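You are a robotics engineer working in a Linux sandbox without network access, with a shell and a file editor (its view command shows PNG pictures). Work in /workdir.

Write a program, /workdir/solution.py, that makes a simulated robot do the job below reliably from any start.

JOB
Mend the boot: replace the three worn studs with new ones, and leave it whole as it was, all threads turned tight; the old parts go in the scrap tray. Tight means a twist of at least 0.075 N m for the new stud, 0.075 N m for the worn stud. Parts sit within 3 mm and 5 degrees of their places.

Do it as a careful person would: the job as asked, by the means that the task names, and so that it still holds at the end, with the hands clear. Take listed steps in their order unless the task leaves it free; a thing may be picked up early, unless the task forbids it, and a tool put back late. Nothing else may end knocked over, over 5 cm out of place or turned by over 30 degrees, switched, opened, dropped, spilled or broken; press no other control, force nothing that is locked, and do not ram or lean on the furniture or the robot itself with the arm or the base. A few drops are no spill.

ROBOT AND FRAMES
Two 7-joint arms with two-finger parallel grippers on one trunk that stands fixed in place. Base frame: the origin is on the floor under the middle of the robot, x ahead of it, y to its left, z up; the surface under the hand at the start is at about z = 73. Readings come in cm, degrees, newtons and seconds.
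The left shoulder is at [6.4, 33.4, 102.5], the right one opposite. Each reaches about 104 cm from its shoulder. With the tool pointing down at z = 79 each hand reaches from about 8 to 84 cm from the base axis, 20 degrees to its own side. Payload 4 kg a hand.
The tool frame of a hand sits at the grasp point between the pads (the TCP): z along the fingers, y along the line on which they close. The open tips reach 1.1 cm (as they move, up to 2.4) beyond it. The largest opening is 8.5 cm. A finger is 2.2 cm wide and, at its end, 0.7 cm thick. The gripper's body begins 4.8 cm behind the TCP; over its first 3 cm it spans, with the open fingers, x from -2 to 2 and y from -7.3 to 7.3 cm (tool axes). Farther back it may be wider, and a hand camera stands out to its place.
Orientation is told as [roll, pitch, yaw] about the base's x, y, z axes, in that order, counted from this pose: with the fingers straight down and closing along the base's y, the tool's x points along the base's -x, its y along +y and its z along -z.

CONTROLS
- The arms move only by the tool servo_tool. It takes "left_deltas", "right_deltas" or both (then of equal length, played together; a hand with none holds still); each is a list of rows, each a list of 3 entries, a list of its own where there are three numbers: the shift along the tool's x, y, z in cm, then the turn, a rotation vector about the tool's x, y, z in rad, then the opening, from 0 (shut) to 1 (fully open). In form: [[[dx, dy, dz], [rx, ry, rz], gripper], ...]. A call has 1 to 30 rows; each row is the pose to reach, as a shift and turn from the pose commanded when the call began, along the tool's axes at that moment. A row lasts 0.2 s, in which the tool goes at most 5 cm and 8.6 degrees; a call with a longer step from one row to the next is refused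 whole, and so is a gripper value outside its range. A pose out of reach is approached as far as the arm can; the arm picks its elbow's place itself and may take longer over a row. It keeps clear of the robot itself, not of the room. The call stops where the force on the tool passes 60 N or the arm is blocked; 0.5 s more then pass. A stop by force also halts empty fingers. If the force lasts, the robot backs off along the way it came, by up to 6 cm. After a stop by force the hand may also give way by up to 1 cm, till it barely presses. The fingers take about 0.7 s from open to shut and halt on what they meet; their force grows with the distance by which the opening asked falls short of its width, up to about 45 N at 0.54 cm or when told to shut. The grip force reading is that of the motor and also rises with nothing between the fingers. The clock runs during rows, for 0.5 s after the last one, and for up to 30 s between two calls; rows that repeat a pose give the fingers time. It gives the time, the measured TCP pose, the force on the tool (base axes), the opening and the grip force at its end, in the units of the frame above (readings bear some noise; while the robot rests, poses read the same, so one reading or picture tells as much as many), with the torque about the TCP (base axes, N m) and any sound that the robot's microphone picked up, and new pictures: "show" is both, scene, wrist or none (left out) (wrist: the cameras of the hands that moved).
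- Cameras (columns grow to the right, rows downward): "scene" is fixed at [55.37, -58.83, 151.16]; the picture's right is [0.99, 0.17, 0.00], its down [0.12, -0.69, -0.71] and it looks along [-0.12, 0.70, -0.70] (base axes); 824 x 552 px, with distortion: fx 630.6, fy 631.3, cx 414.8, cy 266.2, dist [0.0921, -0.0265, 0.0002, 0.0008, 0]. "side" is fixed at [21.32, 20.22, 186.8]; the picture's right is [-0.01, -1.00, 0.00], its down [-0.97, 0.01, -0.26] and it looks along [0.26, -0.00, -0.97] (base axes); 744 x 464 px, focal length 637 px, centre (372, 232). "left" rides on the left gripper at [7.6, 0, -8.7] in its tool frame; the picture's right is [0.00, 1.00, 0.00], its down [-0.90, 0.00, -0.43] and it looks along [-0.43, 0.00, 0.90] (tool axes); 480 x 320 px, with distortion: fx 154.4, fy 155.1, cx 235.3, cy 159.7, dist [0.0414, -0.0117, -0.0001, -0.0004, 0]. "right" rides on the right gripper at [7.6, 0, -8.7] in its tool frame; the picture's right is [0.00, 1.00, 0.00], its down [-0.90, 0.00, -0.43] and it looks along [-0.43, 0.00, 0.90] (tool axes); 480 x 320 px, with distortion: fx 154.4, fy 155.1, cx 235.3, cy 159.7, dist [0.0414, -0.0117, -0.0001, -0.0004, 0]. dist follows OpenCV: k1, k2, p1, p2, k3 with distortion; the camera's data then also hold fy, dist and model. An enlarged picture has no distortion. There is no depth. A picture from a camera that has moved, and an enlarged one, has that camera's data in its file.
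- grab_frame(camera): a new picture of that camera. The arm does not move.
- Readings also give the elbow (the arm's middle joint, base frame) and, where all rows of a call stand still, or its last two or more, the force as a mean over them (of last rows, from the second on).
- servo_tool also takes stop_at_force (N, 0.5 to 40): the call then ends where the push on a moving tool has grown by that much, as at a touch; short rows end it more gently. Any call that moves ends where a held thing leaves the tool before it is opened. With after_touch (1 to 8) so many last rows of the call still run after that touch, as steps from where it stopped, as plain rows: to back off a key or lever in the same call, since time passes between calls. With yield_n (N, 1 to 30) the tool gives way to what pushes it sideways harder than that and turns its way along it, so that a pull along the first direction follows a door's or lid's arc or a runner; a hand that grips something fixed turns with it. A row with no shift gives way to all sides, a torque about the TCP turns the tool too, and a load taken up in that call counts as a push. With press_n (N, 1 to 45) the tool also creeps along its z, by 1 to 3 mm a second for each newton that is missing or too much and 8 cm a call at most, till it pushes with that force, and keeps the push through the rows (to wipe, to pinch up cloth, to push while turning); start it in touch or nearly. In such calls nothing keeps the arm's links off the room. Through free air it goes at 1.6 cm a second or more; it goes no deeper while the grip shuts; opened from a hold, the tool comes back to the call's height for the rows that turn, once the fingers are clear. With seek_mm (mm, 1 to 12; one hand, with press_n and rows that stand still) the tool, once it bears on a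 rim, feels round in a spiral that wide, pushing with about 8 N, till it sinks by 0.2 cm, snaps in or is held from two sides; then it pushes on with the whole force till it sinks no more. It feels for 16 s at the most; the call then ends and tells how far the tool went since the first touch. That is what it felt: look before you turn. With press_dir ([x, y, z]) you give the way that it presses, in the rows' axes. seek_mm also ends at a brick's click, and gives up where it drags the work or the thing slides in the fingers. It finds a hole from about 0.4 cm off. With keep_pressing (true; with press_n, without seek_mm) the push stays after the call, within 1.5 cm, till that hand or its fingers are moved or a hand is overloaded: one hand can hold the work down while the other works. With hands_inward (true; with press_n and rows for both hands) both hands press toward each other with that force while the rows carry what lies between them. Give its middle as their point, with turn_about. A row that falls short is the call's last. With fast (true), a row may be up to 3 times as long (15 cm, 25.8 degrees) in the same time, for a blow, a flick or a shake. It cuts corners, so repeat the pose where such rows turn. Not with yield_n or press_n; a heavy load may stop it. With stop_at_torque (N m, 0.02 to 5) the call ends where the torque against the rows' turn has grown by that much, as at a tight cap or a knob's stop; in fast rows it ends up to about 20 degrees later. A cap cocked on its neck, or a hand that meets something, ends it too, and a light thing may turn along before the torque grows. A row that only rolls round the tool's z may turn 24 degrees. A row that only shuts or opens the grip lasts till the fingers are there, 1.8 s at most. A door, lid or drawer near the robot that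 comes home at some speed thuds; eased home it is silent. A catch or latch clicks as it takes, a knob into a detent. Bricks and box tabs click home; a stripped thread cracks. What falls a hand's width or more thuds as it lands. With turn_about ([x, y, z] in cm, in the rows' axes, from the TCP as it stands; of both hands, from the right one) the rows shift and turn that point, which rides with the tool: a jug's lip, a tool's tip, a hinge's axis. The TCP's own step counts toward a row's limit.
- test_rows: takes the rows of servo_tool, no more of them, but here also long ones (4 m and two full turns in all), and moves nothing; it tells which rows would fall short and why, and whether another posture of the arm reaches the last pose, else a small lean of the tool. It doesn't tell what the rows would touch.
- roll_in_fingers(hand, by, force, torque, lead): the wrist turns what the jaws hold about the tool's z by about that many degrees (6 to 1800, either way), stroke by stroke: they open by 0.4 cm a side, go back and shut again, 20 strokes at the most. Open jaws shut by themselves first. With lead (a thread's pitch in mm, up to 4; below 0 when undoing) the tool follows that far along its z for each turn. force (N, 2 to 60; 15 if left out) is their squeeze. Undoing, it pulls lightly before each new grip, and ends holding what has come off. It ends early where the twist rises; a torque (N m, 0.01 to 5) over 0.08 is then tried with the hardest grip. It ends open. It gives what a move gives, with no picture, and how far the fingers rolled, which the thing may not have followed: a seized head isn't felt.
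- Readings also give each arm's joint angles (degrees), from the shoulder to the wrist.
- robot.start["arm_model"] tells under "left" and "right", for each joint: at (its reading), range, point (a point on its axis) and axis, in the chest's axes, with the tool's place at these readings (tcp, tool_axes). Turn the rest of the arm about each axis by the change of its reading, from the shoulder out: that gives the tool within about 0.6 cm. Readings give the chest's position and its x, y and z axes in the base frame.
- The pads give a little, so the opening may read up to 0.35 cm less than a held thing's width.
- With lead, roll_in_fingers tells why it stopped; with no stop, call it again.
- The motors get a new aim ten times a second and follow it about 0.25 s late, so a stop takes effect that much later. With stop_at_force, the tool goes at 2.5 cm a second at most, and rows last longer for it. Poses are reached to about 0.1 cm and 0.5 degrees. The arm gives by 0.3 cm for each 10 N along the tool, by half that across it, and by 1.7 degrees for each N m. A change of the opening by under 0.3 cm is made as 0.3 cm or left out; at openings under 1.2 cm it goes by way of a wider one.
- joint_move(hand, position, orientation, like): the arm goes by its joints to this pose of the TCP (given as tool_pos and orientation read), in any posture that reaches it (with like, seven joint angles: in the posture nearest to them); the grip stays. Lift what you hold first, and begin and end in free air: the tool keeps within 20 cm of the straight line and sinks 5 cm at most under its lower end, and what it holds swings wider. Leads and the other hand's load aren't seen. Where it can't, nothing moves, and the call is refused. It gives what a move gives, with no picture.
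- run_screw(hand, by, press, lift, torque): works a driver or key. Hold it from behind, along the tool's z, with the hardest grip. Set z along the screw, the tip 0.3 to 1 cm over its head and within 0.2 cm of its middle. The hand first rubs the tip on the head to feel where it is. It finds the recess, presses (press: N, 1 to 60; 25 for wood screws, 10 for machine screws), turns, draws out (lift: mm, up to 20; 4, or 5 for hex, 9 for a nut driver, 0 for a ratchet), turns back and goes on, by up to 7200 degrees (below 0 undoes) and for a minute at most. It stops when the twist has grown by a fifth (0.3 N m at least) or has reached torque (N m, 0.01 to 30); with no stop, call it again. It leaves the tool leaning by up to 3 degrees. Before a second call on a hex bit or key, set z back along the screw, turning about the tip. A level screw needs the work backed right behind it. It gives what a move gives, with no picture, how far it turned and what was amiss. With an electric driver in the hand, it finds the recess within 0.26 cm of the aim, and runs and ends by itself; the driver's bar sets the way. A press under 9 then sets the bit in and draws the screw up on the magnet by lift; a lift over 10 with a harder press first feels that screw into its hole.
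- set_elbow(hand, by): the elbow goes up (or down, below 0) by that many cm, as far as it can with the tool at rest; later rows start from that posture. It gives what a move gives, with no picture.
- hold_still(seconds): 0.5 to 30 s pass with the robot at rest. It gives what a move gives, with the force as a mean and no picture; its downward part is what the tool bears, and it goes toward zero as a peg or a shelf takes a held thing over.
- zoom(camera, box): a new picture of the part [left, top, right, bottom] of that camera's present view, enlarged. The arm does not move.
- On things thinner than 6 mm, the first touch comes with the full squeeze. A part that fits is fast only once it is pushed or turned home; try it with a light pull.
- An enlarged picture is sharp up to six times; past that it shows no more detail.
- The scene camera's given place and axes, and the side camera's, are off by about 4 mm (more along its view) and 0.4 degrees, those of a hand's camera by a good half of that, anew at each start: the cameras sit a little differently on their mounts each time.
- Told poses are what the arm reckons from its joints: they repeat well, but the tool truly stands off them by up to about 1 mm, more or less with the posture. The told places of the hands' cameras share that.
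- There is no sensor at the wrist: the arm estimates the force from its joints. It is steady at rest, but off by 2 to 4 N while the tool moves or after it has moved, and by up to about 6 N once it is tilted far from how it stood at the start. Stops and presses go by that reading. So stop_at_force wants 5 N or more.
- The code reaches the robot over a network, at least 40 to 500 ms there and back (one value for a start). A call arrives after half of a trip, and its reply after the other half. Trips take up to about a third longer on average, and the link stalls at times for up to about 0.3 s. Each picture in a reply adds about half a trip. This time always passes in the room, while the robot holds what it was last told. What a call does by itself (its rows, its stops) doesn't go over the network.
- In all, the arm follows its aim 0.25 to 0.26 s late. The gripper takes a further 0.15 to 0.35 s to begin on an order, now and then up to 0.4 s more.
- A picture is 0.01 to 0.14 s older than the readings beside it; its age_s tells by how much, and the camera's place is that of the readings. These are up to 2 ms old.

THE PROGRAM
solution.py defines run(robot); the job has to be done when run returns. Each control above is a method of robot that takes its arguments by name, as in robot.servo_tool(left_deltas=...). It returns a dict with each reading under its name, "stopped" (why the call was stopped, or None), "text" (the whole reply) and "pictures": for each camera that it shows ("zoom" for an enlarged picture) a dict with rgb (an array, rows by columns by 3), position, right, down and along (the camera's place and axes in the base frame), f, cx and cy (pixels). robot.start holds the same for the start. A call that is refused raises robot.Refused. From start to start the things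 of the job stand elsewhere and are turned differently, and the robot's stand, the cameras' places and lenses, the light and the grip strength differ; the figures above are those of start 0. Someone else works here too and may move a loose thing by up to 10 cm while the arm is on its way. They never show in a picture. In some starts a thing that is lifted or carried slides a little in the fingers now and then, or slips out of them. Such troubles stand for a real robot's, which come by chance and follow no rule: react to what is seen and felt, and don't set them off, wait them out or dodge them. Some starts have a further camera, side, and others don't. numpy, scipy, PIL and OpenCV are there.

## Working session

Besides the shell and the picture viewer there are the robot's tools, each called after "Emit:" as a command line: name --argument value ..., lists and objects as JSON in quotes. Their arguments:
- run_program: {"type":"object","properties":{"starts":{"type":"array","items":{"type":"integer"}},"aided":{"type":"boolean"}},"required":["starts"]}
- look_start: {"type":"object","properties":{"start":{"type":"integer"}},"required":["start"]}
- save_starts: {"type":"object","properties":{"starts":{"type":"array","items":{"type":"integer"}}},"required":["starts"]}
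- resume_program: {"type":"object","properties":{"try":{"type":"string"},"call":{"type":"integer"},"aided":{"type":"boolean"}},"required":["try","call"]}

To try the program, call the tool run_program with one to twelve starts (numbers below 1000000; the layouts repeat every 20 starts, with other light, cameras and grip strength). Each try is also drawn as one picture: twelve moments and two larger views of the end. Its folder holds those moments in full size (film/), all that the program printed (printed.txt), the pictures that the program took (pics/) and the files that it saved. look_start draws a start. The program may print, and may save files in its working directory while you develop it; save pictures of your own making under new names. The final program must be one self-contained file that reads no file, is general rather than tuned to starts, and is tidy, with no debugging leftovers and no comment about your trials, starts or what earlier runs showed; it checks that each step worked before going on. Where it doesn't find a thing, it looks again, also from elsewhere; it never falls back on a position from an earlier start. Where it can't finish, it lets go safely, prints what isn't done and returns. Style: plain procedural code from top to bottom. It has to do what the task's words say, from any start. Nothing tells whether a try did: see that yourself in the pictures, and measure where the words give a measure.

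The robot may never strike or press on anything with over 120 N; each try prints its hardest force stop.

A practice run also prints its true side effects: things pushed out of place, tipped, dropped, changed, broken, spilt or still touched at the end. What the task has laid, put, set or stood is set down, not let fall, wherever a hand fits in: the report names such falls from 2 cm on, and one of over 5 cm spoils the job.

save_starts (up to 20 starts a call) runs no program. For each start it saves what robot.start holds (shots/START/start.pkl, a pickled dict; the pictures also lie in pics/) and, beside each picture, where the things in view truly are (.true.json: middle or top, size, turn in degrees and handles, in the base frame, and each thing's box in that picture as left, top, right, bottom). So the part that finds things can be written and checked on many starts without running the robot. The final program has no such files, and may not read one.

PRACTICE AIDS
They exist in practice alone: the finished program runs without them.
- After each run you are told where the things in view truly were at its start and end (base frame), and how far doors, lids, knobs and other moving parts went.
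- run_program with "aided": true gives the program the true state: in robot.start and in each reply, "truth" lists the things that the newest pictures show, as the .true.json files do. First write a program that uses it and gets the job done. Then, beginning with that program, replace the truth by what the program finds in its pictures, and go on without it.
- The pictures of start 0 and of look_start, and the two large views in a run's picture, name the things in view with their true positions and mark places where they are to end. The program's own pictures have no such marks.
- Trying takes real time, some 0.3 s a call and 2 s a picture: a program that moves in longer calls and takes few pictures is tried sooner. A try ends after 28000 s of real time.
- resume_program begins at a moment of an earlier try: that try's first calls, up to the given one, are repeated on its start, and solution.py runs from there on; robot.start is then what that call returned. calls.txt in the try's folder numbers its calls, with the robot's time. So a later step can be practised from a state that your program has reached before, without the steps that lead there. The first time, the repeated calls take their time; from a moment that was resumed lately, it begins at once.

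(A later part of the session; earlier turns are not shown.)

```bash
cd /workdir && python3 - <<'EOF'
from PIL import Image, ImageDraw
names=['367','376','378','393','395','396','406','414','416','438','444','447','470','476','492','495']
W,H=400,267
sheet=Image.new('RGB',(4*W,4*H))
for i,n in enumerate(names):
    im=Image.open(f'runs/021_start51/pics/{n}_zoom.png').convert('RGB').resize((W,H))
    ImageDraw.Draw(im).text((4,4),n,fill=(255,255,0))
    sheet.paste(im,((i%4)*W,(i//4)*H))
sheet.save('/tmp/s51_sheet.png')
EOF
```

```text
(no output)
```

View /tmp/s51_sheet.png

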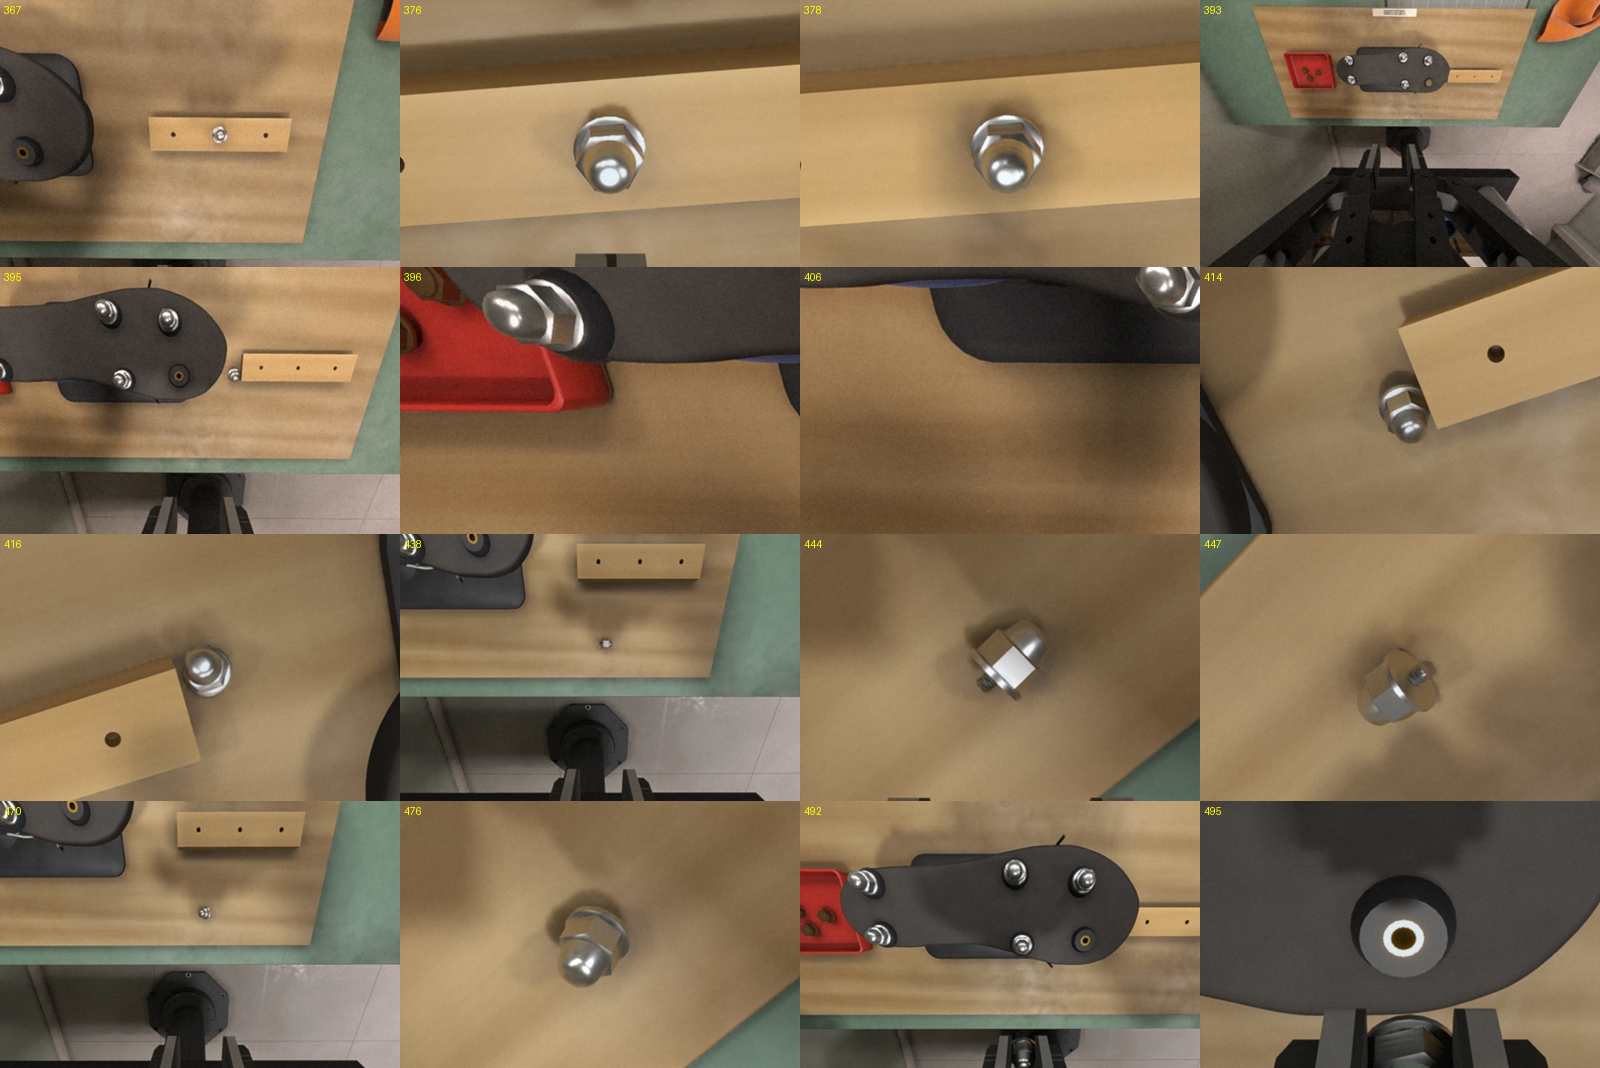

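```bash
cd /workdir && python3 - <<'EOF'
from PIL import Image, ImageDraw
import glob
sheet=Image.new('RGB',(4*412,3*276))
for i,k in enumerate(range(48,60)):
    f=sorted(glob.glob(f'runs/021_start{k}/film/*.png'))[-1]
    im=Image.open(f).convert('RGB').resize((412,276))
    ImageDraw.Draw(im).text((4,4),str(k),fill=(255,255,0))
    sheet.paste(im,((i%4)*412,(i//4)*276))
sheet.save('/tmp/ends.png')
EOF
cat runs/020_*/printed.txt runs/021_*/printed.txt | sort | uniq -c; md5sum solution.py runs/02[01]_*/solution.py | awk '{print $1}' | uniq -c; python3 -m py_compile solution.py && echo compiles
```

```text
      1 Setback: the stud has slipped out of the fingers.
     24 The boot is mended.
     25 6d5d093491e0bca1bc2c4e0beeea4ff3
compiles
```

View /tmp/ends.png

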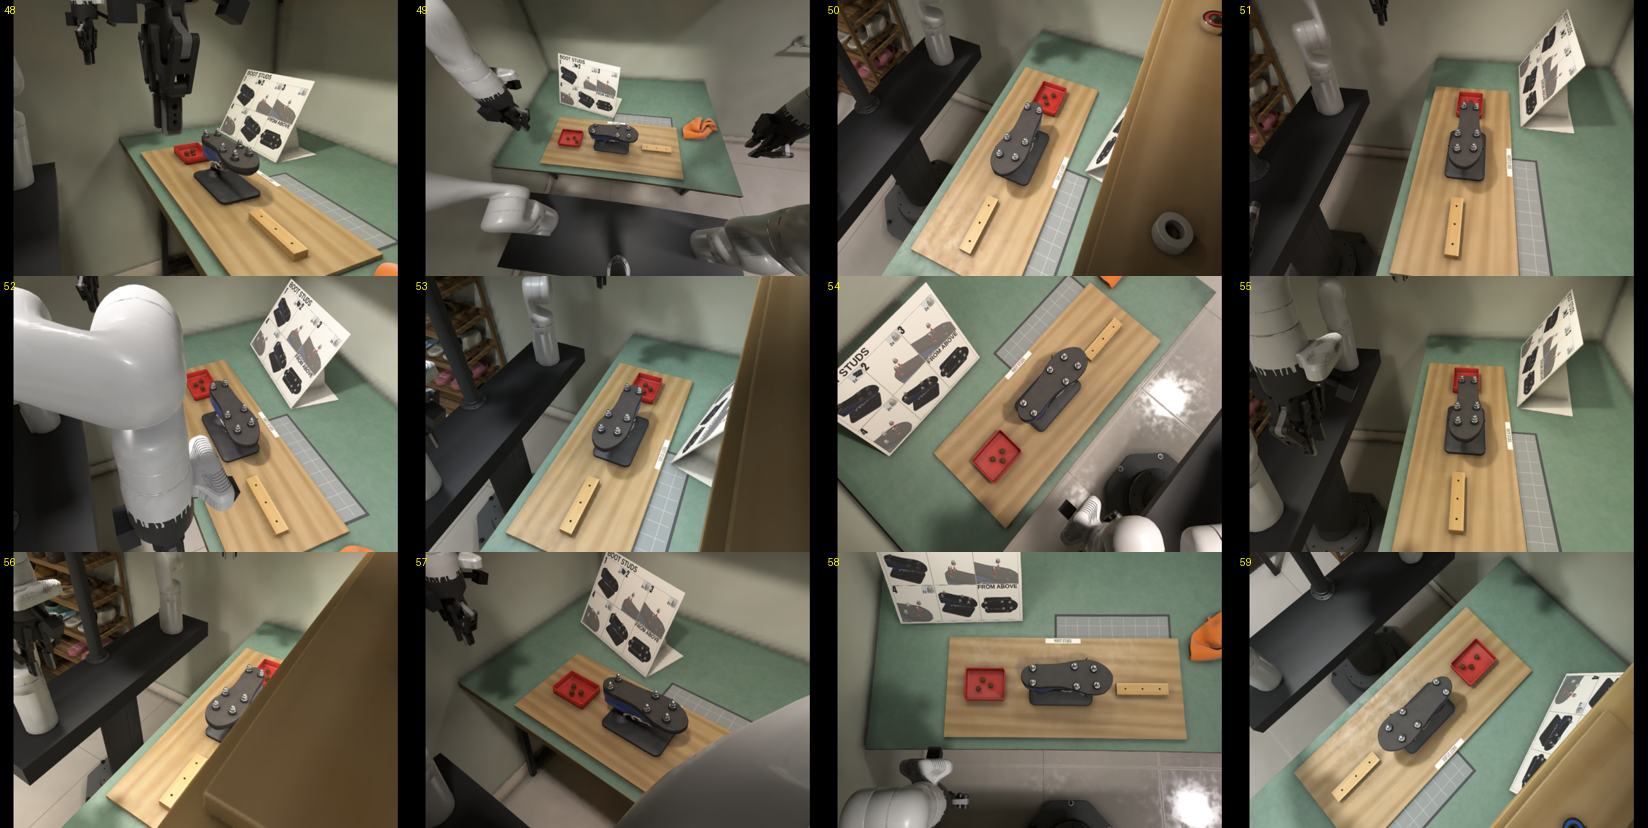

